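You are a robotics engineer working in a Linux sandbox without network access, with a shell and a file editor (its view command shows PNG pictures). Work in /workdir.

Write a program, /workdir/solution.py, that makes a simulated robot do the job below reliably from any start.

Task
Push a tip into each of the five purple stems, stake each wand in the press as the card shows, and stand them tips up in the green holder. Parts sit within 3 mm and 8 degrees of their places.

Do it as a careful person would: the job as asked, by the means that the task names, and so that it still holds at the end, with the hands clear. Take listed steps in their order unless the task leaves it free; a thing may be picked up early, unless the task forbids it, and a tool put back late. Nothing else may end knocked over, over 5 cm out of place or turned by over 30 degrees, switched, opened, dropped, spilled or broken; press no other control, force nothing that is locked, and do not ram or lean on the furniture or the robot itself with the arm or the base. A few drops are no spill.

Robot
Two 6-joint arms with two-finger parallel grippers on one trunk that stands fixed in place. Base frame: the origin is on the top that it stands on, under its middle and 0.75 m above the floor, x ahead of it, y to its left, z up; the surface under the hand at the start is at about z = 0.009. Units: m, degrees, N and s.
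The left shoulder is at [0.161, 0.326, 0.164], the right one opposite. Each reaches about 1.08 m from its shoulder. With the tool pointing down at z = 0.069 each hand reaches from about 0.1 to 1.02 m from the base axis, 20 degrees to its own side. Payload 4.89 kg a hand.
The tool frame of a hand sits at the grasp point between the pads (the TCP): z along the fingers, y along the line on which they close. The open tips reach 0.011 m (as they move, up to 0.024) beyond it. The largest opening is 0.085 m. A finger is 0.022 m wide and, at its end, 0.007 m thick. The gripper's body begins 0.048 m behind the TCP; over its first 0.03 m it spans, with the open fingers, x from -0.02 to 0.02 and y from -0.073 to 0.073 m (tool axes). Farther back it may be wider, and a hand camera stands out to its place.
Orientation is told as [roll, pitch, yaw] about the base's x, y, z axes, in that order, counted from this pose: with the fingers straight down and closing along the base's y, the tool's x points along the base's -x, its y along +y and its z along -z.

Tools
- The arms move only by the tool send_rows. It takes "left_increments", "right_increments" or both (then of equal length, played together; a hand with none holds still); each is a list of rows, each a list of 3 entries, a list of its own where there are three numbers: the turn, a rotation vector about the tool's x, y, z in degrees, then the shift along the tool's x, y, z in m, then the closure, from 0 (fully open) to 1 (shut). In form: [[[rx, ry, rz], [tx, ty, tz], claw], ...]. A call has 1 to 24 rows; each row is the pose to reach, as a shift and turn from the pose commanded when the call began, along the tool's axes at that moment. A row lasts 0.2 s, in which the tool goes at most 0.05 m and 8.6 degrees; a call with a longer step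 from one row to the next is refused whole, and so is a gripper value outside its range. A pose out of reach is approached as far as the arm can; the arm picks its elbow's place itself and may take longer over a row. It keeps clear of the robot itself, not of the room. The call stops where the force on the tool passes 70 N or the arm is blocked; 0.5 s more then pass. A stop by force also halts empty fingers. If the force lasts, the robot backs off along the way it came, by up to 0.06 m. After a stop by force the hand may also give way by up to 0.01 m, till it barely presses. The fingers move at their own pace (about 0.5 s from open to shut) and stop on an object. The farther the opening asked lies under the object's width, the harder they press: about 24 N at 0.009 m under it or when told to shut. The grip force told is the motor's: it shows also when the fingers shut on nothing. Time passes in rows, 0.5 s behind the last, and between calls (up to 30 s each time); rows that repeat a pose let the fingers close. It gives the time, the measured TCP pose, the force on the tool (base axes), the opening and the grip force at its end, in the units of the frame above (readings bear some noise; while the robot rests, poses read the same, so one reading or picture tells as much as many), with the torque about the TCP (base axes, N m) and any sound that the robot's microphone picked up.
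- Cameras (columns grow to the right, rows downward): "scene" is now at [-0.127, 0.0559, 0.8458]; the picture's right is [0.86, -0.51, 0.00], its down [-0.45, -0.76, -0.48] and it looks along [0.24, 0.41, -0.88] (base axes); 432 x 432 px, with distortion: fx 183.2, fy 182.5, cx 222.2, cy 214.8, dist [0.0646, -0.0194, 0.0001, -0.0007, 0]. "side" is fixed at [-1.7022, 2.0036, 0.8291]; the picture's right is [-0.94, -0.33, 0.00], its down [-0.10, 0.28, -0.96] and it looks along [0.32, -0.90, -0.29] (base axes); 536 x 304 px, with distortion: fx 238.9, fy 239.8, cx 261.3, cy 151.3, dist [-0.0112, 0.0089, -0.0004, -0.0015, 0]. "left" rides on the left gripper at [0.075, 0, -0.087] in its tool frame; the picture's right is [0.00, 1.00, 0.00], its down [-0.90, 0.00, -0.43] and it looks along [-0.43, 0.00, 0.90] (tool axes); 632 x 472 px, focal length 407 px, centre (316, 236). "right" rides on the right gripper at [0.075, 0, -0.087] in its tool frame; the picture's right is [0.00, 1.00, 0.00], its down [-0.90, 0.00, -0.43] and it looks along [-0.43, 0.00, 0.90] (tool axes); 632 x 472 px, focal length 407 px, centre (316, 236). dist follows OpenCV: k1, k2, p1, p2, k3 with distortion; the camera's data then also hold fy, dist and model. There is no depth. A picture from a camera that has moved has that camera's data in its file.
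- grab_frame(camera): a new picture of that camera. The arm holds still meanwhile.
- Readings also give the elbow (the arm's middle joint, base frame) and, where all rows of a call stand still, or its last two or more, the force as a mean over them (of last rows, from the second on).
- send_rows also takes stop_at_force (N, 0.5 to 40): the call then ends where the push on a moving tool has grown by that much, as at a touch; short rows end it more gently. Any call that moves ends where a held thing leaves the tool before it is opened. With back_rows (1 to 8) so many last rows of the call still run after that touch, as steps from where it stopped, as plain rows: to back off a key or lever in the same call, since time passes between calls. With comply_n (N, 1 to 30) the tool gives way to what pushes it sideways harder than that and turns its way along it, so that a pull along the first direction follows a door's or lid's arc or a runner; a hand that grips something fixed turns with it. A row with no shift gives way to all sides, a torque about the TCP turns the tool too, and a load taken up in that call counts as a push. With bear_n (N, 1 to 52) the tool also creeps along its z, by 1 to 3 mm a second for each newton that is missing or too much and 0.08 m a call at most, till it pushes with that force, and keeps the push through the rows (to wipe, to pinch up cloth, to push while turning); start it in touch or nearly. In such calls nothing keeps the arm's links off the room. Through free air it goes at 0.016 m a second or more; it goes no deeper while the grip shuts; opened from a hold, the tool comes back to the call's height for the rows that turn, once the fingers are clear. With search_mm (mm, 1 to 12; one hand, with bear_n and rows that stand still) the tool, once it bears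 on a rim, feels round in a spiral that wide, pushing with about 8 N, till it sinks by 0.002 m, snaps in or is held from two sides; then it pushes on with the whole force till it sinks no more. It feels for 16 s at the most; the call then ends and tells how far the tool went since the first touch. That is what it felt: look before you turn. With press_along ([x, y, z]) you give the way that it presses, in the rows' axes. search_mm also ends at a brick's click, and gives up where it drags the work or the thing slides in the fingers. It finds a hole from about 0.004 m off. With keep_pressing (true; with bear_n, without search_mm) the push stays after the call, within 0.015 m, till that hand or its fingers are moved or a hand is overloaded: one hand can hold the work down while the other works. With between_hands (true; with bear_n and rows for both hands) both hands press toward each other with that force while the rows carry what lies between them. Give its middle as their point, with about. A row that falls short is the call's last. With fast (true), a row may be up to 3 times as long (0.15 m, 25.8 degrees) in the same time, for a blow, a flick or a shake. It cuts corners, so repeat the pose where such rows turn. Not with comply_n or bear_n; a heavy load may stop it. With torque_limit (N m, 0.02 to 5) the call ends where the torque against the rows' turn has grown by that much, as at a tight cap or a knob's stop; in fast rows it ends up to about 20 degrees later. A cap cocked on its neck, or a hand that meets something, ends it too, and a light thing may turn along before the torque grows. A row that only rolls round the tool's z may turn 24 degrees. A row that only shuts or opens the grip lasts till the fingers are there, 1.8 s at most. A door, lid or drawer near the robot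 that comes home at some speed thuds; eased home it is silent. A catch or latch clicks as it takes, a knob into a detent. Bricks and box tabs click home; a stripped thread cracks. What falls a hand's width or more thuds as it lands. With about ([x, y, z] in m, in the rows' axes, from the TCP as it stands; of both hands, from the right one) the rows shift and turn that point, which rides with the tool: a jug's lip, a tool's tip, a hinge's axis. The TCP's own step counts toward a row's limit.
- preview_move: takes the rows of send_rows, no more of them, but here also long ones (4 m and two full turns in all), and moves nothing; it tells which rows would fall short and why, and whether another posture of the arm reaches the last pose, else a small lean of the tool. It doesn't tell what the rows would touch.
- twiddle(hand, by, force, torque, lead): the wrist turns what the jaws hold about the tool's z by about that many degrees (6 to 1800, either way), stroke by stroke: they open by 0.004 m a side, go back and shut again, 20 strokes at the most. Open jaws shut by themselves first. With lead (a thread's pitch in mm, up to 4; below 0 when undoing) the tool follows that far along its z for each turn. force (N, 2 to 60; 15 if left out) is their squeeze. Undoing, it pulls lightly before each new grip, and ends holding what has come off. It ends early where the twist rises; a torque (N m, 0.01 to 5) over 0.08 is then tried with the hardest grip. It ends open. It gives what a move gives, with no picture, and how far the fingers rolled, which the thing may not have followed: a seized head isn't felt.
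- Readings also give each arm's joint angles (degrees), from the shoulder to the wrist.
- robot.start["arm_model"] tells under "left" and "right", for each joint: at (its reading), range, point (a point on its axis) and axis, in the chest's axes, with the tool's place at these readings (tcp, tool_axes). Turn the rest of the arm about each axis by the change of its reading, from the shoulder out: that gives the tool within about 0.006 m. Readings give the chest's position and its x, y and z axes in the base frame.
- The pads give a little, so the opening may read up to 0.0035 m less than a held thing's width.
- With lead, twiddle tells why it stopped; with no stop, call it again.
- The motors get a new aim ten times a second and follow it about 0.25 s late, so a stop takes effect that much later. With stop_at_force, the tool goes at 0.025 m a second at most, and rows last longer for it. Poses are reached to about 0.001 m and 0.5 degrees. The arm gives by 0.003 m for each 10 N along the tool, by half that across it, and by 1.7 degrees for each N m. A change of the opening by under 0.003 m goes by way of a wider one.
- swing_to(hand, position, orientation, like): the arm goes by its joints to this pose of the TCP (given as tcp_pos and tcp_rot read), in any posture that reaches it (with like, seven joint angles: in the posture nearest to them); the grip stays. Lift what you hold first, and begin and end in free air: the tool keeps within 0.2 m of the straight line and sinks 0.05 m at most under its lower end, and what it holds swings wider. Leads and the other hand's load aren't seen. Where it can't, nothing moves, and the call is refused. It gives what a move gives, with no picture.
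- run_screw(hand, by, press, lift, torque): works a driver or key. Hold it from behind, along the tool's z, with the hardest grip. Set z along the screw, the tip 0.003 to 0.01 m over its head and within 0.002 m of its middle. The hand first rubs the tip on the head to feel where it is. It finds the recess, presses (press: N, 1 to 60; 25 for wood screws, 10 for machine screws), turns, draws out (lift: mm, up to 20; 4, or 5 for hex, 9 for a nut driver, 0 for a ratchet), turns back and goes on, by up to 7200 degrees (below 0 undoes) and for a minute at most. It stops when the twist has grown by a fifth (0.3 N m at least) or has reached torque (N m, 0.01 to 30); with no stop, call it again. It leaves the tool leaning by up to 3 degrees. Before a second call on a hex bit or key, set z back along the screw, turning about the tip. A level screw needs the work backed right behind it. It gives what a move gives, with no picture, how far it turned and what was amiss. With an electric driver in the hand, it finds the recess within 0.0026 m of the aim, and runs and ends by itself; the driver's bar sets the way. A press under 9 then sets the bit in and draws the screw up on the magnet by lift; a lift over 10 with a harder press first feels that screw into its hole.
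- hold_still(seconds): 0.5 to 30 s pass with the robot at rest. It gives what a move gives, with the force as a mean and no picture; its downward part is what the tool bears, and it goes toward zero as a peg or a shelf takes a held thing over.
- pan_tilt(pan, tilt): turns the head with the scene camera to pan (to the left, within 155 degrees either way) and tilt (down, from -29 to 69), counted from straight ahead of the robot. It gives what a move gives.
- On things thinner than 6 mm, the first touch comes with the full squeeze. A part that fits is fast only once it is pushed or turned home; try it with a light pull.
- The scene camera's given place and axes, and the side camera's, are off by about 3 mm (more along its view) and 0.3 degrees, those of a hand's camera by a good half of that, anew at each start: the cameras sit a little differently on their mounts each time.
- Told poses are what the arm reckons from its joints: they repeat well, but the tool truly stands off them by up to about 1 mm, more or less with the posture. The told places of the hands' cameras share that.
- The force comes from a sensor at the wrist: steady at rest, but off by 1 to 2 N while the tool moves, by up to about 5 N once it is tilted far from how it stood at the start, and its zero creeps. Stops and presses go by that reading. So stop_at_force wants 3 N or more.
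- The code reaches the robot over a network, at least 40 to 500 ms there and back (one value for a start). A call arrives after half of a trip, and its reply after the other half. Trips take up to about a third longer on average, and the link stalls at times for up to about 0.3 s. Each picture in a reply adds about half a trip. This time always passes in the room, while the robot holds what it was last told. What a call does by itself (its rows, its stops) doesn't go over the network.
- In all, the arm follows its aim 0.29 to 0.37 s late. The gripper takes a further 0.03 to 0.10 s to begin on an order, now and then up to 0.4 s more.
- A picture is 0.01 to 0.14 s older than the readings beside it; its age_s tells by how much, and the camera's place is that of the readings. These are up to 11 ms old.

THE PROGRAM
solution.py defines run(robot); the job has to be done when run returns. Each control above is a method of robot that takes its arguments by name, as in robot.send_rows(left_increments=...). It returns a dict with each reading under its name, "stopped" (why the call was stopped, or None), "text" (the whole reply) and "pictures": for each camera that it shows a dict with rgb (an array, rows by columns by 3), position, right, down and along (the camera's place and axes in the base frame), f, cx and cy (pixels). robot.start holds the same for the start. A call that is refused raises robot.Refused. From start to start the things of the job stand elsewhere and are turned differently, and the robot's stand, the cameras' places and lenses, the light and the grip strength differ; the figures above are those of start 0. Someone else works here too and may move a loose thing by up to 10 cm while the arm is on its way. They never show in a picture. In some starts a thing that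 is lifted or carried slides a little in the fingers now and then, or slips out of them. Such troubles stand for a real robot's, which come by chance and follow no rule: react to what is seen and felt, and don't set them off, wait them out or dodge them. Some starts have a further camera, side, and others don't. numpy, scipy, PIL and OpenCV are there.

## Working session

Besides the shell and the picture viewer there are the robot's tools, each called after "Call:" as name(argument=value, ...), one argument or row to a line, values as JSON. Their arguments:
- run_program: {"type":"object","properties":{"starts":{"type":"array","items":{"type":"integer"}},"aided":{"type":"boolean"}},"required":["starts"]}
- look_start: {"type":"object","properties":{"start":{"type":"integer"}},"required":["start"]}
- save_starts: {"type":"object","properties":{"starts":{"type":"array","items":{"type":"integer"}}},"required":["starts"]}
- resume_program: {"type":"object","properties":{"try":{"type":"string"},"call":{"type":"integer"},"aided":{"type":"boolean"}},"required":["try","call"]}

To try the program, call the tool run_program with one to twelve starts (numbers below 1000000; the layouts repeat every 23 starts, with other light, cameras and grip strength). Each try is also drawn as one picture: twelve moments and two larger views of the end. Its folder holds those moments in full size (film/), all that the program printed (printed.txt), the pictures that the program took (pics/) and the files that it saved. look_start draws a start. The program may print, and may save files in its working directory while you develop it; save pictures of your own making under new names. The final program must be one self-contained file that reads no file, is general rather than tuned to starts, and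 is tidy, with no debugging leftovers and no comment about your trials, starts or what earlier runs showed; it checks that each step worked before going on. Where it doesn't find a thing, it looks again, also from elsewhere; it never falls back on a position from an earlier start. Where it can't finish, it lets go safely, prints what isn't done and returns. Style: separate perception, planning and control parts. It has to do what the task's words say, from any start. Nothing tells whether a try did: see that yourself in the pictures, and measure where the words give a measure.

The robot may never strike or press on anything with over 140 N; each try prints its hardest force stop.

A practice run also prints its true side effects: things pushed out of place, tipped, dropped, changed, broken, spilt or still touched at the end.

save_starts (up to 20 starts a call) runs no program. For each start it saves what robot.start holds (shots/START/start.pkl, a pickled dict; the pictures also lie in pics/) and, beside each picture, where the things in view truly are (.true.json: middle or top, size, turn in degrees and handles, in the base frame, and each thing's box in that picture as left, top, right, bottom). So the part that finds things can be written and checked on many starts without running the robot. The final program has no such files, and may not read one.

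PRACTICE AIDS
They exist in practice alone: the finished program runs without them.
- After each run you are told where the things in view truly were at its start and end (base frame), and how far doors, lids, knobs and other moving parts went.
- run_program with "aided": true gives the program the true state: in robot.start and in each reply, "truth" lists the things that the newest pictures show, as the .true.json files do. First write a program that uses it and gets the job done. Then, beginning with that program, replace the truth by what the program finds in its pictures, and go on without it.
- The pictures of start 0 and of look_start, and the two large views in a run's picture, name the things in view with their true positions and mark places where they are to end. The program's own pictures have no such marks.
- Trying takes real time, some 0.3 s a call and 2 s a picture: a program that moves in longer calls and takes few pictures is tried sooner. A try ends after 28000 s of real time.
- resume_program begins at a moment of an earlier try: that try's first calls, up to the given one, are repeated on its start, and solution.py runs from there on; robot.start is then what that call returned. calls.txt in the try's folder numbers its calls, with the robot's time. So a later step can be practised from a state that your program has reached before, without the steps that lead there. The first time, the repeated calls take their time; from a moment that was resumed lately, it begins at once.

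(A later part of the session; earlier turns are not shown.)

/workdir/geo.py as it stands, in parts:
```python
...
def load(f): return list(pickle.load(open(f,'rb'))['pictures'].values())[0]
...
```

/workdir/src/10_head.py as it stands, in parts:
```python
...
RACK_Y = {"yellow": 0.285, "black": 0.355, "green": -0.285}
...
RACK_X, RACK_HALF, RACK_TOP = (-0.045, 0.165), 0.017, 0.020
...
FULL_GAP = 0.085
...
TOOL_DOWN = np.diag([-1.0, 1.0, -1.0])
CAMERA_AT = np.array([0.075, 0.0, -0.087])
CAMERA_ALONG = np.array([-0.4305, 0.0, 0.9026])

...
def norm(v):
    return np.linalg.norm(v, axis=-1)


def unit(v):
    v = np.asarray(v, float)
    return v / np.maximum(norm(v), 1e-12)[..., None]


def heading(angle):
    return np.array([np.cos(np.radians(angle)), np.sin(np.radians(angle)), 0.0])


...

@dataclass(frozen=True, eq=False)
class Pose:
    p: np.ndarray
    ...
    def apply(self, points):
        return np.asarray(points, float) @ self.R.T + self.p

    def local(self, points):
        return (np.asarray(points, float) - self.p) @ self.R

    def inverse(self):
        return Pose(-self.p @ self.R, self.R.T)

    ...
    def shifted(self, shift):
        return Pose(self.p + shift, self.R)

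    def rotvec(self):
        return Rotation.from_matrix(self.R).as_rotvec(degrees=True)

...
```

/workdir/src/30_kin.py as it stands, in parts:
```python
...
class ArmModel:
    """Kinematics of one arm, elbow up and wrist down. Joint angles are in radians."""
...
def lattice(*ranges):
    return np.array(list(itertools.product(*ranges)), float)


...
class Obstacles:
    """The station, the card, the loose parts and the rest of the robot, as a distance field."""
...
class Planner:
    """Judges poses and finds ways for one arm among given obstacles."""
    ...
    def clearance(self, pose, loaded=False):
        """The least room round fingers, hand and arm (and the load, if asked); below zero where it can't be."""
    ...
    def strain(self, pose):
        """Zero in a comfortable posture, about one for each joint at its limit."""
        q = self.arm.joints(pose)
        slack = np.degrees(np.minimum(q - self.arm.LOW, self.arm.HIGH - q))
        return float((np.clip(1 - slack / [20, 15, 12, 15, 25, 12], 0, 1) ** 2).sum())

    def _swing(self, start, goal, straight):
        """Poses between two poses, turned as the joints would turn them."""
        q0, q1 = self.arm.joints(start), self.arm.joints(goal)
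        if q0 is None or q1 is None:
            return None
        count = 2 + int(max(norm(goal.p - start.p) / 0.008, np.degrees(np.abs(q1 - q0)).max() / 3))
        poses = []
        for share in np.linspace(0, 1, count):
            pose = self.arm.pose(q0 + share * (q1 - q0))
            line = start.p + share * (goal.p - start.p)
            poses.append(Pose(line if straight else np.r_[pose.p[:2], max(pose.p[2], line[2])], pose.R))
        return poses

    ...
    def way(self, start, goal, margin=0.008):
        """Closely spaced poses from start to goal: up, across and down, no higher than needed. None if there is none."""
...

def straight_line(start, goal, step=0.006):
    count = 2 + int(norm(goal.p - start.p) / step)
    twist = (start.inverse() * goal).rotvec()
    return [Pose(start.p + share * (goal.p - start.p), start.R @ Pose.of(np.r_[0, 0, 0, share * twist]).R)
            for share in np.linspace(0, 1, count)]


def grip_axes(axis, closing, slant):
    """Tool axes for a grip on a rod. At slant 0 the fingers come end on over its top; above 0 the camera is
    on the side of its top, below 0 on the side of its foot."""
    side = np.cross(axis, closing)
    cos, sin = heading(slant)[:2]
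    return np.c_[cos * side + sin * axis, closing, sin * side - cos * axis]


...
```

View /workdir/v/m.png

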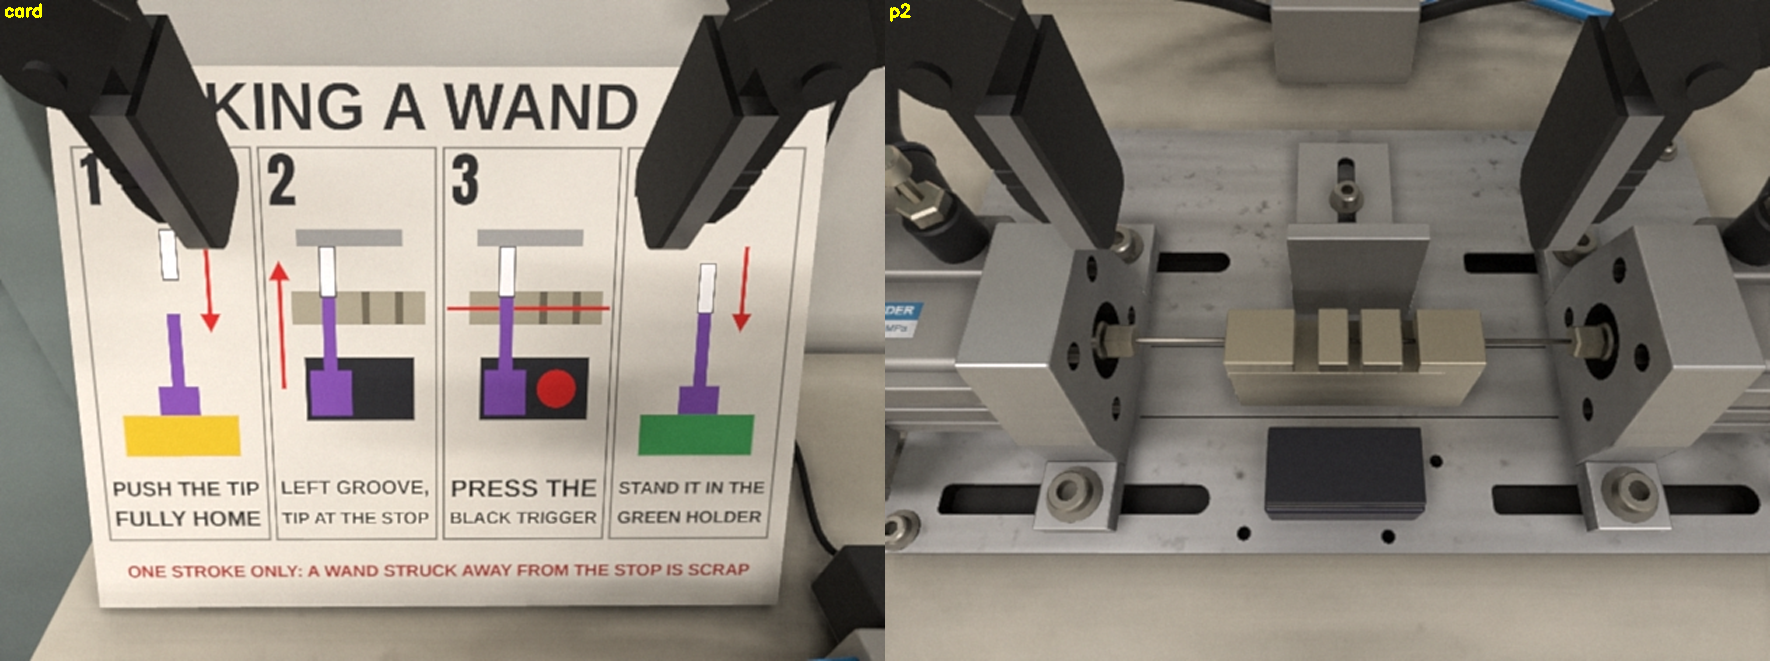

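View /workdir/v/m2.png

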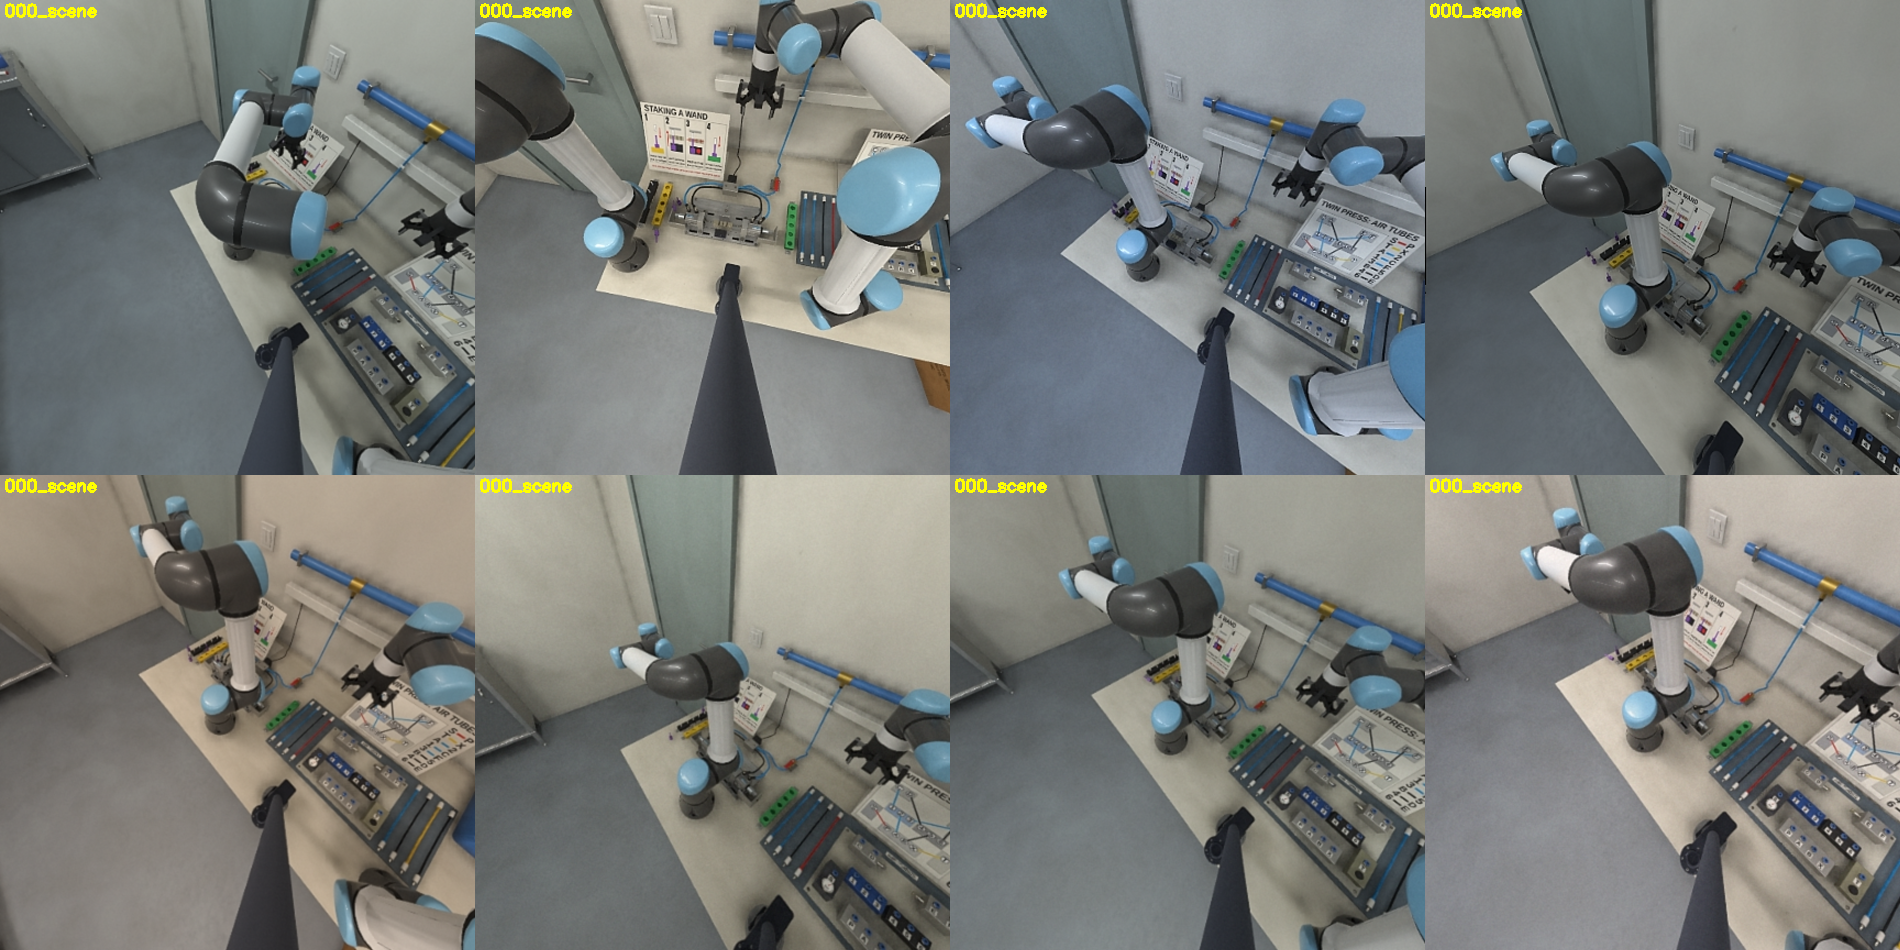

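```bash
cd /workdir && python3 - <<'E'
import pickle,cv2,numpy as np
ims=[]
for f in ['005_start2/t3','005_start2/t4','005_start2/t5','007_start2/t_over','007_start2/t_in','007_start2/s_over']:
    im=list(pickle.load(open('runs/%s.pkl'%f,'rb'))['pictures'].values())[0]['rgb'][:,:,::-1]
    ims.append(cv2.resize(im[130:350,266:366][::-1,::-1],None,fx=3,fy=3,interpolation=cv2.INTER_CUBIC))
cv2.imwrite('v/m.png',np.hstack(ims))
from scipy.spatial.transform import Rotation as Rot
for s in range(0,23,2):
    r=pickle.load(open('shots/%d/start.pkl'%s,'rb'));c=r['pictures']['left']
    R=Rot.from_euler('xyz',r['left_tcp_rot'],degrees=True).as_matrix()@np.diag([-1,1,-1])
    print(s,((np.array(c['position'])-r['left_tcp_pos'])@R).round(4),(np.array(c['along'])@R).round(3),c['rgb'].shape,{k:v for k,v in c.items() if k not in('rgb','position','right','down','along')},r['left_tcp_pos'],r['right_tcp_pos'])
print({k:v for k,v in r['pictures']['scene'].items() if k!='rgb'}, {k:v for k,v in c.items() if k!='rgb'})
E
```

```text
0 [ 0.075   0.0009 -0.087 ] [-0.43  -0.001  0.903] (472, 632, 3) {'f': 407.0, 'cx': 316.0, 'cy': 236.0, 'age_s': 0.039} [0.364, 0.5479, 0.2659] [0.473, 0.0382, 0.2759]
2 [ 0.0752 -0.0007 -0.0868] [-0.43  -0.     0.903] (472, 632, 3) {'f': 407.0, 'cx': 316.0, 'cy': 236.0, 'age_s': 0.046} [0.2068, 0.9228, 0.3144] [0.5611, 0.0137, 0.3095]
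4 [ 0.0743 -0.0004 -0.0866] [-0.431 -0.     0.902] (472, 632, 3) {'f': 407.0, 'cx': 316.0, 'cy': 236.0, 'age_s': 0.024} [0.2046, 0.9358, 0.2621] [0.4747, 0.0056, 0.3249]
6 [ 0.0754  0.0008 -0.087 ] [-0.431 -0.001  0.902] (472, 632, 3) {'f': 407.0, 'cx': 316.0, 'cy': 236.0, 'age_s': 0.024} [0.2067, 0.925, 0.2721] [0.4664, 0.0896, 0.2603]
8 [ 0.0746 -0.0009 -0.0867] [-0.431  0.     0.903] (472, 632, 3) {'f': 407.0, 'cx': 316.0, 'cy': 236.0, 'age_s': 0.021} [0.2072, 0.9227, 0.2511] [0.3858, 0.0433, 0.3384]
10 [ 0.0745  0.0011 -0.0868] [-0.431 -0.001  0.902] (472, 632, 3) {'f': 407.0, 'cx': 316.0, 'cy': 236.0, 'age_s': 0.026} [0.3462, 0.9178, 0.2936] [0.3849, 0.0523, 0.3115]
12 [ 0.0757  0.0009 -0.0867] [-0.43   0.     0.903] (472, 632, 3) {'f': 407.0, 'cx': 316.0, 'cy': 236.0, 'age_s': 0.032} [0.2069, 0.9244, 0.2663] [0.4721, 0.0486, 0.2909]
14 [ 0.0761  0.0001 -0.0867] [-0.429  0.     0.903] (472, 632, 3) {'f': 407.0, 'cx': 316.0, 'cy': 236.0, 'age_s': 0.045} [0.2076, 0.9163, 0.3168] [0.4731, 0.0393, 0.2868]
16 [ 0.0761  0.0005 -0.0865] [-0.43   0.001  0.903] (472, 632, 3) {'f': 407.0, 'cx': 316.0, 'cy': 236.0, 'age_s': 0.036} [0.2073, 0.9191, 0.2753] [0.4651, 0.0923, 0.2461]
18 [ 0.0749 -0.001  -0.0868] [-0.43   0.002  0.903] (472, 632, 3) {'f': 407.0, 'cx': 316.0, 'cy': 236.0, 'age_s': 0.118} [0.3505, 0.8941, 0.3168] [0.3879, 0.0203, 0.3478]
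20 [ 0.0757  0.0001 -0.0867] [-0.429 -0.001  0.903] (472, 632, 3) {'f': 407.0, 'cx': 316.0, 'cy': 236.0, 'age_s': 0.048} [0.2062, 0.9283, 0.2494] [0.4743, 0.0143, 0.2815]
22 [ 0.0751 -0.0008 -0.0868] [-0.431 -0.     0.902] (472, 632, 3) {'f': 407.0, 'cx': 316.0, 'cy': 236.0, 'age_s': 0.036} [0.4136, 0.4386, 0.331] [0.3874, 0.023, 0.3457]
{'position': array([-0.0998,  0.0524,  0.8647]), 'right': array([ 0.6568, -0.7541,  0.    ]), 'down': array([-0.5488, -0.478 , -0.6858]), 'along': array([ 0.5172,  0.4504, -0.7278]), 'f': 171.6, 'cx': 222.2, 'cy': 214.8, 'fy': 170.9, 'dist': array([ 0.0646, -0.0194,  0.0001, -0.0007,  0.    ]), 'model': 'radial', 'age_s': 0.042} {'position': array([0.3383, 0.4379, 0.4177]), 'right': array([ 1.5e-03,  1.0e+00, -5.0e-04]), 'down': array([ 0.9014, -0.0011,  0.4328]), 'along': array([ 0.4328, -0.0011, -0.9014]), 'f': 407.0, 'cx': 316.0, 'cy': 236.0, 'age_s': 0.036}
```

View /workdir/v/m.png

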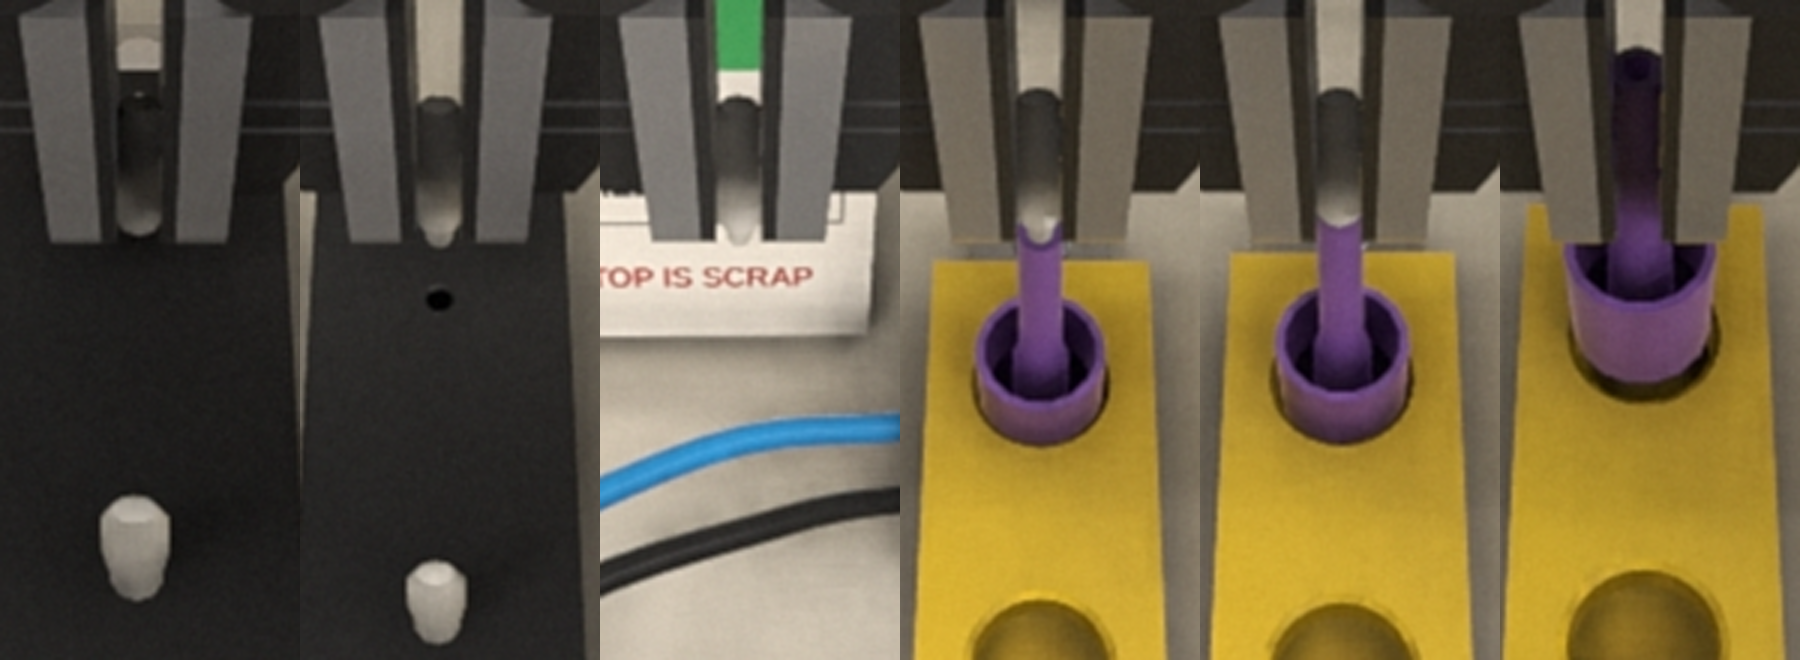

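```bash
cd /workdir && python3 - <<'E'
import pickle,glob,numpy as np
for f in sorted(glob.glob('runs/007*/*.pkl')+glob.glob('runs/011*/[w]*.pkl')):
    r=pickle.load(open(f,'rb'));c=r['pictures']['left'];p,R=r['tool']
    print(f,((np.array(c['position'])-p)@R).round(4),(np.array(c['along'])@R).round(4),(np.array(c['right'])@R).round(4))
E
cat runs/011_start2/calls.txt | tail -5 | cut -c1-200; ls runs/011_start2/pics | head -5; cat runs/011_start2/pics/$(ls runs/011_start2/pics | grep json | head -1)
```

```text
runs/007_start2/s_in.pkl [ 0.0752 -0.0005 -0.0871] [-4.295e-01  7.000e-04  9.031e-01] [-0.0017  1.     -0.0016]
runs/007_start2/s_over.pkl [ 0.0754 -0.0007 -0.0868] [-4.300e-01  4.000e-04  9.028e-01] [-0.002   1.     -0.0014]
runs/007_start2/t_in.pkl [ 0.0755 -0.0009 -0.0869] [-4.296e-01  3.000e-04  9.030e-01] [-0.002   1.     -0.0013]
runs/007_start2/t_over.pkl [ 0.0749 -0.0009 -0.0867] [-4.300e-01  7.000e-04  9.028e-01] [-0.002   1.     -0.0017]
runs/011_start2/w1.pkl [ 0.0752 -0.0006 -0.0864] [-0.4315  0.0026  0.9021] [-1.0e-04  1.0e+00 -2.8e-03]
runs/011_start2/w2.pkl [ 0.0751  0.001  -0.0869] [-0.4303 -0.0025  0.9027] [-0.0013  1.      0.0022]
runs/011_start2/w3.pkl [ 0.075   0.0006 -0.087 ] [-0.431  -0.0014  0.9024] [-5.0e-04  1.0e+00  1.2e-03]
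runs/011_start2/w4.pkl [ 0.0749  0.0008 -0.087 ] [-4.308e-01 -8.000e-04  9.024e-01] [-5.e-04  1.e+00  7.e-04]
runs/011_start2/w5.pkl [ 0.0752  0.0011 -0.0867] [-0.4307 -0.0023  0.9025] [-6.0e-04  1.0e+00  2.3e-03]
92 121.3 s send_rows
93 121.4 s grab_frame
94 123.2 s send_rows
95 124.6 s send_rows
96 124.8 s grab_frame
069_left.json
069_left.png
077_left.json
077_left.png
081_left.json
{"position": [0.3178, 0.354, 0.2233], "right": [0.0033, 1.0, -0.0002], "down": [0.9015, -0.0029, 0.4329], "along": [0.4329, -0.0016, -0.9015], "f": 407.0, "cx": 316.0, "cy": 236.0, "age_s": 0.052}
```

```bash
cd /workdir && cat > src/20_view.py <<'E'
# ======================================================================
# Perception
# ======================================================================

class View:
    """One picture and where it was taken from; for the hand's camera also the tool's pose and opening."""

    OPPONENTS = {"purple": (0.45, -1, 0.55), "yellow": (0.5, 0.5, -1), "green": (-0.6, 1, -0.4),
                 "white": (0.3, 0.5, 0.2), "black": (-0.3, -0.5, -0.2)}

    def __init__(self, picture, tool=None, gap=FULL_GAP):
        self.rgb = np.asarray(picture["rgb"])
        self.size = np.array(self.rgb.shape[1::-1])
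        axes = np.c_[picture["right"], picture["down"], picture["along"]]
        self.camera = Pose(np.array(picture["position"], float), Rotation.from_matrix(axes).as_matrix())
        self.focal = np.array([picture["f"], picture.get("fy", picture["f"])])
        self.centre = np.array([picture["cx"], picture["cy"]]) - 0.5
        self.distortion = np.array(picture.get("dist", np.zeros(5)), float)
        self.tool, self.gap = tool, gap
        pixels = self.rgb[::4, ::4].reshape(-1, 3).astype(np.float32) + 1
        pale = pixels[(pixels.min(1) > 0.6 * pixels.max(1)) & (pixels.min(1) > 50) & (pixels.max(1) < 250)]
        self.gains = np.median(pale[:, 1:2] / pale, axis=0) if len(pale) else np.ones(3, np.float32)

    def balanced(self):
        return cv2.GaussianBlur(self.rgb * self.gains, (0, 0), 0.7)

    def strength(self, colour):
        """How much of the colour each pixel has, on a scale that mixes evenly across an edge."""
        return self.balanced() @ np.float32(self.OPPONENTS[colour])

    def mask(self, colour):
        red, green, blue = np.moveaxis(self.balanced(), -1, 0)
        lead, share = {"purple": (np.minimum(1.6 * (red - green), blue - green), 0.09),
                       "yellow": (np.minimum(red, green) - blue, 0.16),
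                       "green": (green - np.maximum(red, blue), 0.08)}[colour]
        return lead > share * (red + green + blue) + 4

    def pixels(self, seen):
        """Where points given in the camera's frame lie in a picture without distortion."""
        return self.centre + self.focal * seen[..., :2] / np.maximum(seen[..., 2:], 1e-3)

    def project(self, points):
        return self.pixels(self.camera.local(points))

    def rays(self, pixels):
        flat = ((np.asarray(pixels, float) - self.centre) / self.focal).reshape(-1, 1, 2)
        flat = cv2.undistortPoints(flat, np.eye(3), self.distortion)[:, 0]
        return unit(np.c_[flat, np.ones(len(flat))] @ self.camera.R.T)

    def on_level(self, pixels, height):
        rays = self.rays(pixels)
        return self.camera.p + rays * ((height - self.camera.p[2]) / np.minimum(rays[:, 2:], -1e-3))


def blobs(mask, least):
    """The pixels (column, row) of each patch that has at least so many."""
    labels, _ = ndimage.label(mask)
    patches = [np.argwhere(labels[box] == k)[:, ::-1] + (box[1].start, box[0].start)
               for k, box in enumerate(ndimage.find_objects(labels), 1)]
    return [patch for patch in patches if len(patch) >= least]


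def sight_station(views):
    """The station's rough pose from the longest green and yellow bars on the bench, or None."""
    bars = {}
    for view, colour in itertools.product(views, ("green", "yellow")):
        for patch in blobs(ndimage.binary_closing(view.mask(colour), iterations=2), 40):
            points = view.on_level(patch, 0.7 * RACK_TOP)
            along = np.linalg.eigh(np.cov(points.T))[1][:, -1]
            along *= np.sign(along[0])
            axes = np.c_[along, np.cross(Z, along), Z]
            low, high = np.percentile(points @ axes, [1, 99], axis=0)
            length, width = (high - low)[:2]
            if 0.10 < length < 0.25 and 0.02 < width < min(0.065, length / 2.5) and norm(points[0]) < 1.2:
                bars.setdefault(colour, []).append((abs(length - np.ptp(RACK_X)), axes @ (low + high) / 2, along))
    best = {colour: min(found, key=lambda bar: bar[0]) for colour, found in bars.items()}
    if not best:
        return None
    colour = min(best, key=lambda name: best[name][0])
    _, middle, along = best[colour]
    if len(best) == 2 and max(bar[0] for bar in best.values()) < 0.02:
        along = unit(np.cross(best["yellow"][1] - best["green"][1], Z))
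    axes = np.c_[along, np.cross(Z, along), Z]
    return Pose((middle - axes @ (np.mean(RACK_X), RACK_Y[colour], 0)) * (1, 1, 0), axes)


E
cat > lib.py <<'E'
import glob,re,pickle,time
exec(''.join(open(f).read() for f in sorted(glob.glob('/workdir/src/*.py'))))
def log(*a): pass
np.set_printoptions(precision=4,suppress=True,linewidth=170)
E
python3 - <<'E'
from lib import *
for s in range(23):
    r=pickle.load(open('shots/%d/start.pkl'%s,'rb'))
    S=sight_station([View(r['pictures']['scene'])])
    print(s,S and (S.p,S.rotvec()[2].round(1)))
print({k:v for k,v in r.items() if k.startswith('left')})
E
```

```text
0 (array([0.2475, 0.4666, 0.    ]), np.float64(-0.1))
1 (array([0.248 , 0.4233, 0.    ]), np.float64(0.1))
2 (array([0.255 , 0.0649, 0.    ]), np.float64(0.3))
3 (array([0.259 , 0.4168, 0.    ]), np.float64(0.1))
4 (array([0.254 , 0.3697, 0.    ]), np.float64(-0.3))
5 (array([0.2532, 0.0792, 0.    ]), np.float64(0.4))
6 (array([0.2484, 0.4158, 0.    ]), np.float64(0.1))
7 (array([0.248 , 0.3735, 0.    ]), np.float64(-0.2))
8 (array([0.244 , 0.4751, 0.    ]), np.float64(0.1))
9 (array([0.2458, 0.4182, 0.    ]), np.float64(-0.0))
10 (array([0.2471, 0.5218, 0.    ]), np.float64(-0.0))
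11 (array([0.2507, 0.0735, 0.    ]), np.float64(-0.7))
12 (array([0.2477, 0.4644, 0.    ]), np.float64(-0.0))
13 (array([0.2429, 0.4731, 0.    ]), np.float64(0.3))
14 (array([0.2369, 0.4703, 0.    ]), np.float64(0.1))
15 (array([0.244 , 0.0678, 0.    ]), np.float64(0.3))
16 (array([0.2492, 0.4669, 0.    ]), np.float64(0.3))
17 (array([0.25 , 0.373, 0.   ]), np.float64(0.2))
18 (array([0.2477, 0.4192, 0.    ]), np.float64(0.6))
19 (array([0.2587, 0.4727, 0.    ]), np.float64(-0.4))
20 (array([0.2482, 0.4673, 0.    ]), np.float64(0.1))
21 (array([0.2514, 0.4247, 0.    ]), np.float64(0.4))
22 (array([0.2472, 0.4622, 0.    ]), np.float64(0.3))
{'left_tcp_pos': [0.4136, 0.4386, 0.331], 'left_tcp_rot': [0.0, -0.1, -0.1], 'left_force': [0.0, 0.0, 0.0], 'left_torque': [0.0, 0.0, 0.0], 'left_finger_gap': 0.0851, 'left_grasp_force': 0.1, 'left_joint angles': [-25.3, -22.7, 0.0, 110.2, 87.6, 90.0, -25.4], 'left_elbow': [-0.0851, 0.3438, 0.5559]}
```

```bash
cd /workdir && cat > src/40_hand.py <<'E'
# ======================================================================
# Control
# ======================================================================

class Setback(Exception):
    """A step didn't work; the job looks again and goes on from what it sees."""


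class Hand:
    """One arm's hand: sends it along poses and keeps its last readings."""

    def __init__(self, robot, side):
        self.robot, self.side, self.reply = robot, side, robot.start
        self.aim = self.pose
        self.closure = float(np.clip(1 - self.gap / FULL_GAP, 0, 1))
        self.heard = ""

    def reading(self, name):
        return np.array(self.reply[f"{self.side}_{name}"], float)

    @property
    def pose(self):
        axes = Rotation.from_euler("xyz", self.reading("tcp_rot"), degrees=True).as_matrix() @ TOOL_DOWN
        return Pose(self.reading("tcp_pos"), axes)

    @property
    def gap(self):
        return float(np.clip(self.reading("finger_gap"), 0, FULL_GAP))

    @property
    def force(self):
        return self.reading("force")

    def send(self, poses, **options):
        """One row for each pose. Tells why the hand stopped early: "touch", "loss" or "block"; else None."""
        for first in range(0, len(poses), 24):
            start, batch = self.aim, poses[first:first + 24]
            steps = [start.inverse() * pose for pose in batch]
            rows = [[step.rotvec().tolist(), step.p.tolist(), self.closure] for step in steps]
            self.reply = self.robot.send_rows(**{self.side + "_increments": rows}, **options)
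            self.heard += " ".join(line for line in self.reply["text"].splitlines() if line.startswith("heard"))
            self.aim, stopped = batch[-1], self.reply["stopped"]
            if stopped and "as was asked" in stopped:
                line = [pose for a, b in zip([start] + batch, batch) for pose in straight_line(a, b, 0.0001)]
                self.aim = line[np.argmin(norm(np.array([pose.p for pose in line]) - self.pose.p))]
                return "touch"
            if stopped:
                log("STOP", stopped[:70], self.force)  # dev
                self.aim = self.pose
                return "loss" if "left the tool" in stopped else "block"
        return None

    def follow(self, path, step=0.03, twist=7.0, rest=0, **options):
        """Along the path, by no more than the step and the twist in a row, with some rows of rest at its end."""
        costs = [max(norm(b.p - a.p) / step, norm((a.inverse() * b).rotvec()) / twist, 1e-6)
                 for a, b in zip(path, path[1:])]
        marks = np.r_[0, np.cumsum(costs)]
        poses = []
        for place in np.interp(np.linspace(0, marks[-1], int(np.ceil(marks[-1])) + 1)[1:], marks, range(len(path))):
            k = min(int(place), len(path) - 2)
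            poses.append(between(path[k], path[k + 1], place - k))
        return self.send(poses + [path[-1]] * rest, **options)

    def move(self, pose, **options):
        return self.follow([self.aim, pose], **options)

    def shift(self, shift, **options):
        return self.move(self.aim.shifted(shift), **options)

    def grip(self, gap):
        self.closure = 1 - gap / FULL_GAP
        self.send([self.aim])

    def look(self):
        return View(self.robot.grab_frame(camera=self.side)["pictures"][self.side], self.pose, self.gap)


E
python3 - <<'E'
s=open('/workdir/src/30_kin.py').read()
old=s[s.index('def straight_line'):s.index('def grip_axes')]
s=s.replace(old,'')
s=s.replace('''    def _swing(self''','''    def lookouts(self, target, bearing, tilt, distance):
        """Free poses from which the camera sees the target from about this bearing and tilt, the nearest first."""
        changes = lattice(range(-45, 46, 15), (0, -10, 10, -20), (0, 0.04, 0.08))
        for swing, lean, back in changes[np.argsort(np.abs(changes) @ (1, 1.6, 450), kind="stable")]:
            pose = camera_pose(target, bearing + swing, tilt + lean, distance + back)
            if self.clearance(pose, True) > 0.012 and self.strain(pose) < 0.5:
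                yield pose

    def _swing(self''')
s=s.replace('def grip_axes','''def camera_pose(target, bearing, tilt, distance):
    """The tool's pose when its camera faces the target from this bearing, so far tilted from the vertical."""
    cos, sin = heading(tilt)[:2]
    along, right = -sin * heading(bearing) - cos * Z, np.cross(heading(bearing), Z)
    axes = np.c_[right, np.cross(along, right), along] @ np.array([Y, np.cross(CAMERA_ALONG, Y), CAMERA_ALONG])
    return Pose(target - distance * along - axes @ CAMERA_AT, axes)


def grip_axes''')
open('/workdir/src/30_kin.py','w').write(s)
s=open('/workdir/src/10_head.py').read()
s=s.replace('''@dataclass(frozen=True, eq=False)
class Rod:''','''def between(start, goal, share):
    twist = Rotation.from_rotvec(share * (start.inverse() * goal).rotvec(), degrees=True)
    return Pose(start.p + share * (goal.p - start.p), start.R @ twist.as_matrix())


def straight_line(start, goal, step=0.006):
    return [between(start, goal, share) for share in np.linspace(0, 1, 2 + int(norm(goal.p - start.p) / step))]


@dataclass(frozen=True, eq=False)
class Rod:''')
s=s.replace("CAMERA_ALONG = np.array([-0.4305, 0.0, 0.9026])","CAMERA_ALONG = np.array([-np.sin(np.radians(25.5)), 0.0, np.cos(np.radians(25.5))])")
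open('/workdir/src/10_head.py','w').write(s)
E
cat > build.py <<'E'
import sys,glob
src=''.join(open(f).read() for f in sorted(glob.glob('/workdir/src/*.py')))
if len(sys.argv)>1:
    src+=''.join('\n'+open(f).read() for f in sys.argv[1:])
else:
    src=''.join(l for l in src.splitlines(True) if not l.rstrip().endswith('# dev'))
    src=src.rstrip()+'\n'
open('/workdir/solution.py','w').write(src);compile(src,'solution.py','exec');print(src.count('\n'),'lines')
E
cat > x_survey.py <<'E'
import pickle,time
def log(*a): print(*a)
def run(robot):
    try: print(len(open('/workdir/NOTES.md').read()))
    except Exception as e: print('noread',e)
    st=robot.start
    S=sight_station([View(st['pictures']['scene'])])
    L,Rr=Hand(robot,'left'),Hand(robot,'right')
    A=ArmModel(st['arm_model']['left'],np.array(st['chest position']))
    up=Pose(np.r_[Rr.aim.p[:2],0.40],Rr.aim.R)
    Rr.follow([Rr.aim,up,Pose(np.array([0.38,-0.52,0.40]),up.R)],step=0.045)
    O=Obstacles(S,S*Pose(np.array([0.23,0.225,0]),np.eye(3)),[((0,0,0),(0,0,0.2),0.06),((-0.06,0,0),(-0.1,0,0.85),0.07)])
    P=Planner(A,O,0.085)
    out=[]
    for name,t,b,tilt,d in [('a',(0.08,0.30,0.02),180,25,0.30),('b',(0.05,0.30,0.02),90,30,0.27),('c',(0.03,0.30,0.02),0,25,0.27),('d',(0.05,0.31,0.02),-90,25,0.27),('e',(0.07,0.29,0.02),135,42,0.21),
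         ('p',(-0.01,0,0.045),90,15,0.21),('q',(-0.01,0,0.045),0,25,0.21),('g',(0.06,-0.285,0.02),90,25,0.22)]:
        t0=time.process_time()
        for k,pose in enumerate(P.lookouts(S.apply(t),b,tilt,d)):
            w=P.way(L.aim,pose,0.010)
            if w or k>4: break
        else: w=None
        if not w: print(name,'none');continue
        L.follow(w,step=0.04,twist=8,rest=2)
        r=robot.grab_frame(camera='left')
        out.append(dict(name=name,picture=r['pictures']['left'],truth=r.get('truth'),tool=(L.pose.p,L.pose.R),aim=(L.aim.p,L.aim.R),q=L.reading('joint angles'),gap=L.gap))
        print(name,k,round(time.process_time()-t0,1),L.reply['clock'],end=' | ')
    pickle.dump(out,open('survey.pkl','wb'))
E
python3 build.py x_survey.py
```

```text
646 lines
```

Call:
run_program(
  starts=[0,2,4],
  aided=true,
)

```text
start 0: the program ran to its end; ended at 50 s after 20 calls; force stops 0; side effects: none; picture: runs/012_start0/film.png
truly, at the start (base frame, m): purple stem middle [0.343, 0.783, 0.027], turned -85.0 degrees; staking card middle [0.591, 0.681, 0.12], turned -86.0 degrees; batch press air lever middle [0.486, 0.27, 0.044], turned to 0.0 degrees (shut 90.0, open 0.0); second light switch rocker middle [0.686, 0.736, 0.443], turned to 7.0 degrees (shut -7.0, open 7.0); light switch rocker middle [0.686, 0.764, 0.443], turned to 7.0 degrees (shut -7.0, open 7.0)
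truly, at the end (base frame, m): batch press trigger middle [0.213, 0.473, 0.035], slid to -0.0 (shut 0.0, open 0.003); air filter leaflet middle [0.469, 0.278, -0.207], turned -90.0 degrees
truly, parts that move: batch press air lever turns from 90 (shut) to 0 (open) degrees: 0 at the start, 0 to 0 on the way, 0 at the end; second light switch rocker turns from -7 (shut) to 7 (open) degrees: 7 at the start, 7 to 7 on the way, 7 at the end; light switch rocker turns from -7 (shut) to 7 (open) degrees: 7 at the start, 7 to 7 on the way, 7 at the end; batch press trigger slides from 0 (shut) to 3 (open) mm: -0 at the start, -0 to -0 on the way, -0 at the end; right staking pin slides from 0 (shut) to 6 (open) mm: -0 at the start, -0 to -0 on the way, -0 at the end; left staking pin slides from 0 (shut) to 6 (open) mm: -0 at the start, -0 to -0 on the way, -0 at the end
426
a 0 0.1 6.4 | b 0 0.1 9.6 | c 0 0.2 18.0 | d 0 0.1 21.6 | e 0 0.1 26.4 | p 2 1.1 30.8 | q 2 1.3 40.7 | g 0 0.2 49.4 |

start 2: the program ran to its end; ended at 42 s after 18 calls; force stops 0; side effects: none; picture: runs/012_start2/film.png
truly, at the start (base frame, m): purple stem middle [0.33, 0.285, 0.027], turned -170.0 degrees; purple stem middle [0.314, 0.306, 0.009], turned -72.0 degrees; purple stem middle [0.267, 0.454, 0.027], turned 0.0 degrees; purple stem middle [0.154, 0.337, 0.009], turned 107.0 degrees; purple stem middle [0.36, 0.492, 0.009], turned 178.0 degrees; batch press air lever middle [0.486, -0.13, 0.044], turned to 0.0 degrees (shut 90.0, open 0.0); staking card middle [0.575, 0.294, 0.12], turned -90.0 degrees; second light switch rocker middle [0.686, 0.337, 0.443], turned to 7.0 degrees (shut -7.0, open 7.0); light switch rocker middle [0.686, 0.364,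 0.443], turned to 7.0 degrees (shut -7.0, open 7.0); batch press trigger middle [0.213, 0.073, 0.035], slid to -0.0 (shut 0.0, open 0.003)
truly, at the end (base frame, m): purple stem middle [0.33, 0.285, 0.027], turned -170.0 degrees; purple stem middle [0.314, 0.306, 0.009], turned -72.0 degrees; purple stem middle [0.267, 0.454, 0.027], turned 0.0 degrees; purple stem middle [0.154, 0.337, 0.009], turned 107.0 degrees; purple stem middle [0.36, 0.492, 0.009], turned 178.0 degrees; batch press air lever middle [0.486, -0.13, 0.044], turned to 0.0 degrees (shut 90.0, open 0.0); batch press trigger middle [0.213, 0.073, 0.035], slid to -0.0 (shut 0.0, open 0.003)
truly, parts that move: batch press air lever turns from 90 (shut) to 0 (open) degrees: 0 at the start, 0 to 0 on the way, 0 at the end; second light switch rocker turns from -7 (shut) to 7 (open) degrees: 7 at the start, 7 to 7 on the way, 7 at the end; light switch rocker turns from -7 (shut) to 7 (open) degrees: 7 at the start, 7 to 7 on the way, 7 at the end; batch press trigger slides from 0 (shut) to 3 (open) mm: -0 at the start, -0 to -0 on the way, -0 at the end; right staking pin slides from 0 (shut) to 6 (open) mm: -0 at the start, -0 to -0 on the way, -0 at the end; left staking pin slides from 0 (shut) to 6 (open) mm: -0 at the start, -0 to -0 on the way, -0 at the end
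426
a 0 0.2 8.5 | b 0 0.1 12.5 | c 0 0.2 21.8 | d 0 0.1 25.7 | e 0 0.1 30.5 | p 0 0.1 33.7 | q 0 0.1 37.7 | g 0 0.1 41.7 |

start 4: the program ran to its end; ended at 54 s after 21 calls; force stops 0; side effects: none; picture: runs/012_start4/film.png
truly, at the start (base frame, m): purple stem middle [0.215, 0.757, 0.027], turned -95.0 degrees; purple stem middle [0.249, 0.696, 0.027], turned 39.0 degrees; purple stem middle [0.252, 0.784, 0.027], turned -128.0 degrees; doe foot tip middle [0.226, 0.725, 0.028], turned 90.0 degrees; doe foot tip middle [0.268, 0.725, 0.028], turned 90.0 degrees; doe foot tip middle [0.31, 0.725, 0.028], turned 90.0 degrees; doe foot tip middle [0.352, 0.725, 0.028], turned 90.0 degrees; batch press air lever middle [0.486, 0.17, 0.044], turned to 0.0 degrees (shut 90.0, open 0.0)
truly, at the end (base frame, m): batch press trigger middle [0.213, 0.373, 0.035], slid to -0.0 (shut 0.0, open 0.003)
truly, parts that move: batch press air lever turns from 90 (shut) to 0 (open) degrees: 0 at the start, 0 to 0 on the way, 0 at the end; batch press trigger slides from 0 (shut) to 3 (open) mm: -0 at the start, -0 to -0 on the way, -0 at the end; light switch rocker turns from -7 (shut) to 7 (open) degrees: 7 at the start, 7 to 7 on the way, 7 at the end; second light switch rocker turns from -7 (shut) to 7 (open) degrees: 7 at the start, 7 to 7 on the way, 7 at the end; right staking pin slides from 0 (shut) to 6 (open) mm: -0 at the start, -0 to -0 on the way, -0 at the end; left staking pin slides from 0 (shut) to 6 (open) mm: -0 at the start, -0 to -0 on the way, -0 at the end
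426
a 0 0.1 6.5 | b 0 0.1 10.3 | c 0 0.2 19.3 | d 0 0.1 23.2 | e 0 0.1 28.2 | p 0 0.7 35.7 | q 0 0.3 45.1 | g 0 0.2 54.2 |
```

```bash
cd /workdir && cat > sv.py <<'E'
import sys,pickle,cv2,numpy as np
rows=[]
for f in sys.argv[2:]:
    d=pickle.load(open(f,'rb'))
    rows+= [cv2.resize(v['picture']['rgb'][::-1,::-1,::-1],None,fx=float(sys.argv[1]),fy=float(sys.argv[1]),interpolation=cv2.INTER_AREA) for v in d]
while len(rows)%4: rows.append(rows[0]*0)
cv2.imwrite('v/m.png',np.vstack([np.hstack(rows[i:i+4]) for i in range(0,len(rows),4)]))
E
python3 sv.py 0.7 runs/012_start{0,2}/survey.pkl
python3 - <<'E'
from lib import *
N=Pose(CAMERA_AT,np.c_[Y,np.cross(CAMERA_ALONG,Y),CAMERA_ALONG])
for s in (0,2,4):
    for v in pickle.load(open('runs/012_start%d/survey.pkl'%s,'rb')):
        V=View(v['picture']);T=Pose(*v['tool'])*N
        print(s,v['name'],((V.camera.p-T.p)*1000).round(2),Rotation.from_matrix(V.camera.R@T.R.T).as_rotvec(degrees=True).round(2),V.gains.round(3))
E
```

```text
0 a [-0.46  0.82 -0.29] [-0.02  0.04 -0.07] [0.969 1.    1.11 ]
0 b [-0.32  1.06 -0.1 ] [-0.05  0.01 -0.06] [0.964 1.    1.117]
0 c [ 0.02  0.85 -0.08] [-0.03 -0.05 -0.15] [0.968 1.    1.112]
0 d [ 0.1   0.68 -0.38] [-0.02  0.01 -0.09] [0.966 1.    1.115]
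0 e [-0.13  1.18 -0.38] [ 0.01 -0.02 -0.09] [0.96  1.    1.135]
0 p [-0.01  1.03 -0.3 ] [-0.04 -0.03 -0.12] [0.977 1.    1.095]
0 q [-0.06  0.75 -0.57] [-0.05 -0.04 -0.08] [0.988 1.    1.064]
0 g [-0.08  1.02  0.02] [-0.07  0.01 -0.04] [0.971 1.    1.133]
2 a [-0.06 -0.9  -0.05] [ 0.03  0.04 -0.05] [0.949 1.    1.087]
2 b [-0.12 -0.88 -0.17] [ 0.14  0.   -0.13] [0.943 1.    1.104]
2 c [ 0.06 -1.    0.15] [ 0.1  -0.01 -0.14] [0.948 1.    1.093]
2 d [ 0.02 -0.66 -0.09] [ 0.03  0.02 -0.1 ] [0.944 1.    1.106]
2 e [ 0.02 -0.89 -0.21] [ 0.05  0.11 -0.12] [0.939 1.    1.119]
2 p [-0.2  -0.96 -0.11] [ 0.13  0.01 -0.12] [0.954 1.    1.088]
2 q [ 0.21 -0.78 -0.02] [ 0.04  0.05 -0.07] [0.965 1.    1.051]
2 g [-0.21 -0.74 -0.45] [ 0.03  0.   -0.12] [0.95  1.    1.115]
4 a [ 0.79 -0.4  -0.02] [ 0.04  0.   -0.06] [1.007 1.    0.989]
4 b [ 1.04 -0.33 -0.4 ] [-0.01 -0.02 -0.13] [1. 1. 1.]
4 c [ 0.81 -0.02 -0.22] [-0.04 -0.08 -0.11] [1.006 1.    1.   ]
4 d [ 0.56 -0.71 -0.12] [-0.02 -0.04 -0.14] [1.005 1.    1.   ]
4 e [ 0.37 -0.32  0.02] [ 0.07 -0.   -0.1 ] [1.    1.    1.015]
4 p [ 0.55 -0.34 -0.01] [ 0.01 -0.05 -0.12] [1.019 1.    0.971]
4 q [ 0.52 -0.34  0.02] [-0.04 -0.06 -0.09] [1.029 1.    0.944]
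4 g [ 0.92 -0.14  0.21] [ 0.04 -0.02 -0.15] [1.009 1.    1.008]
```

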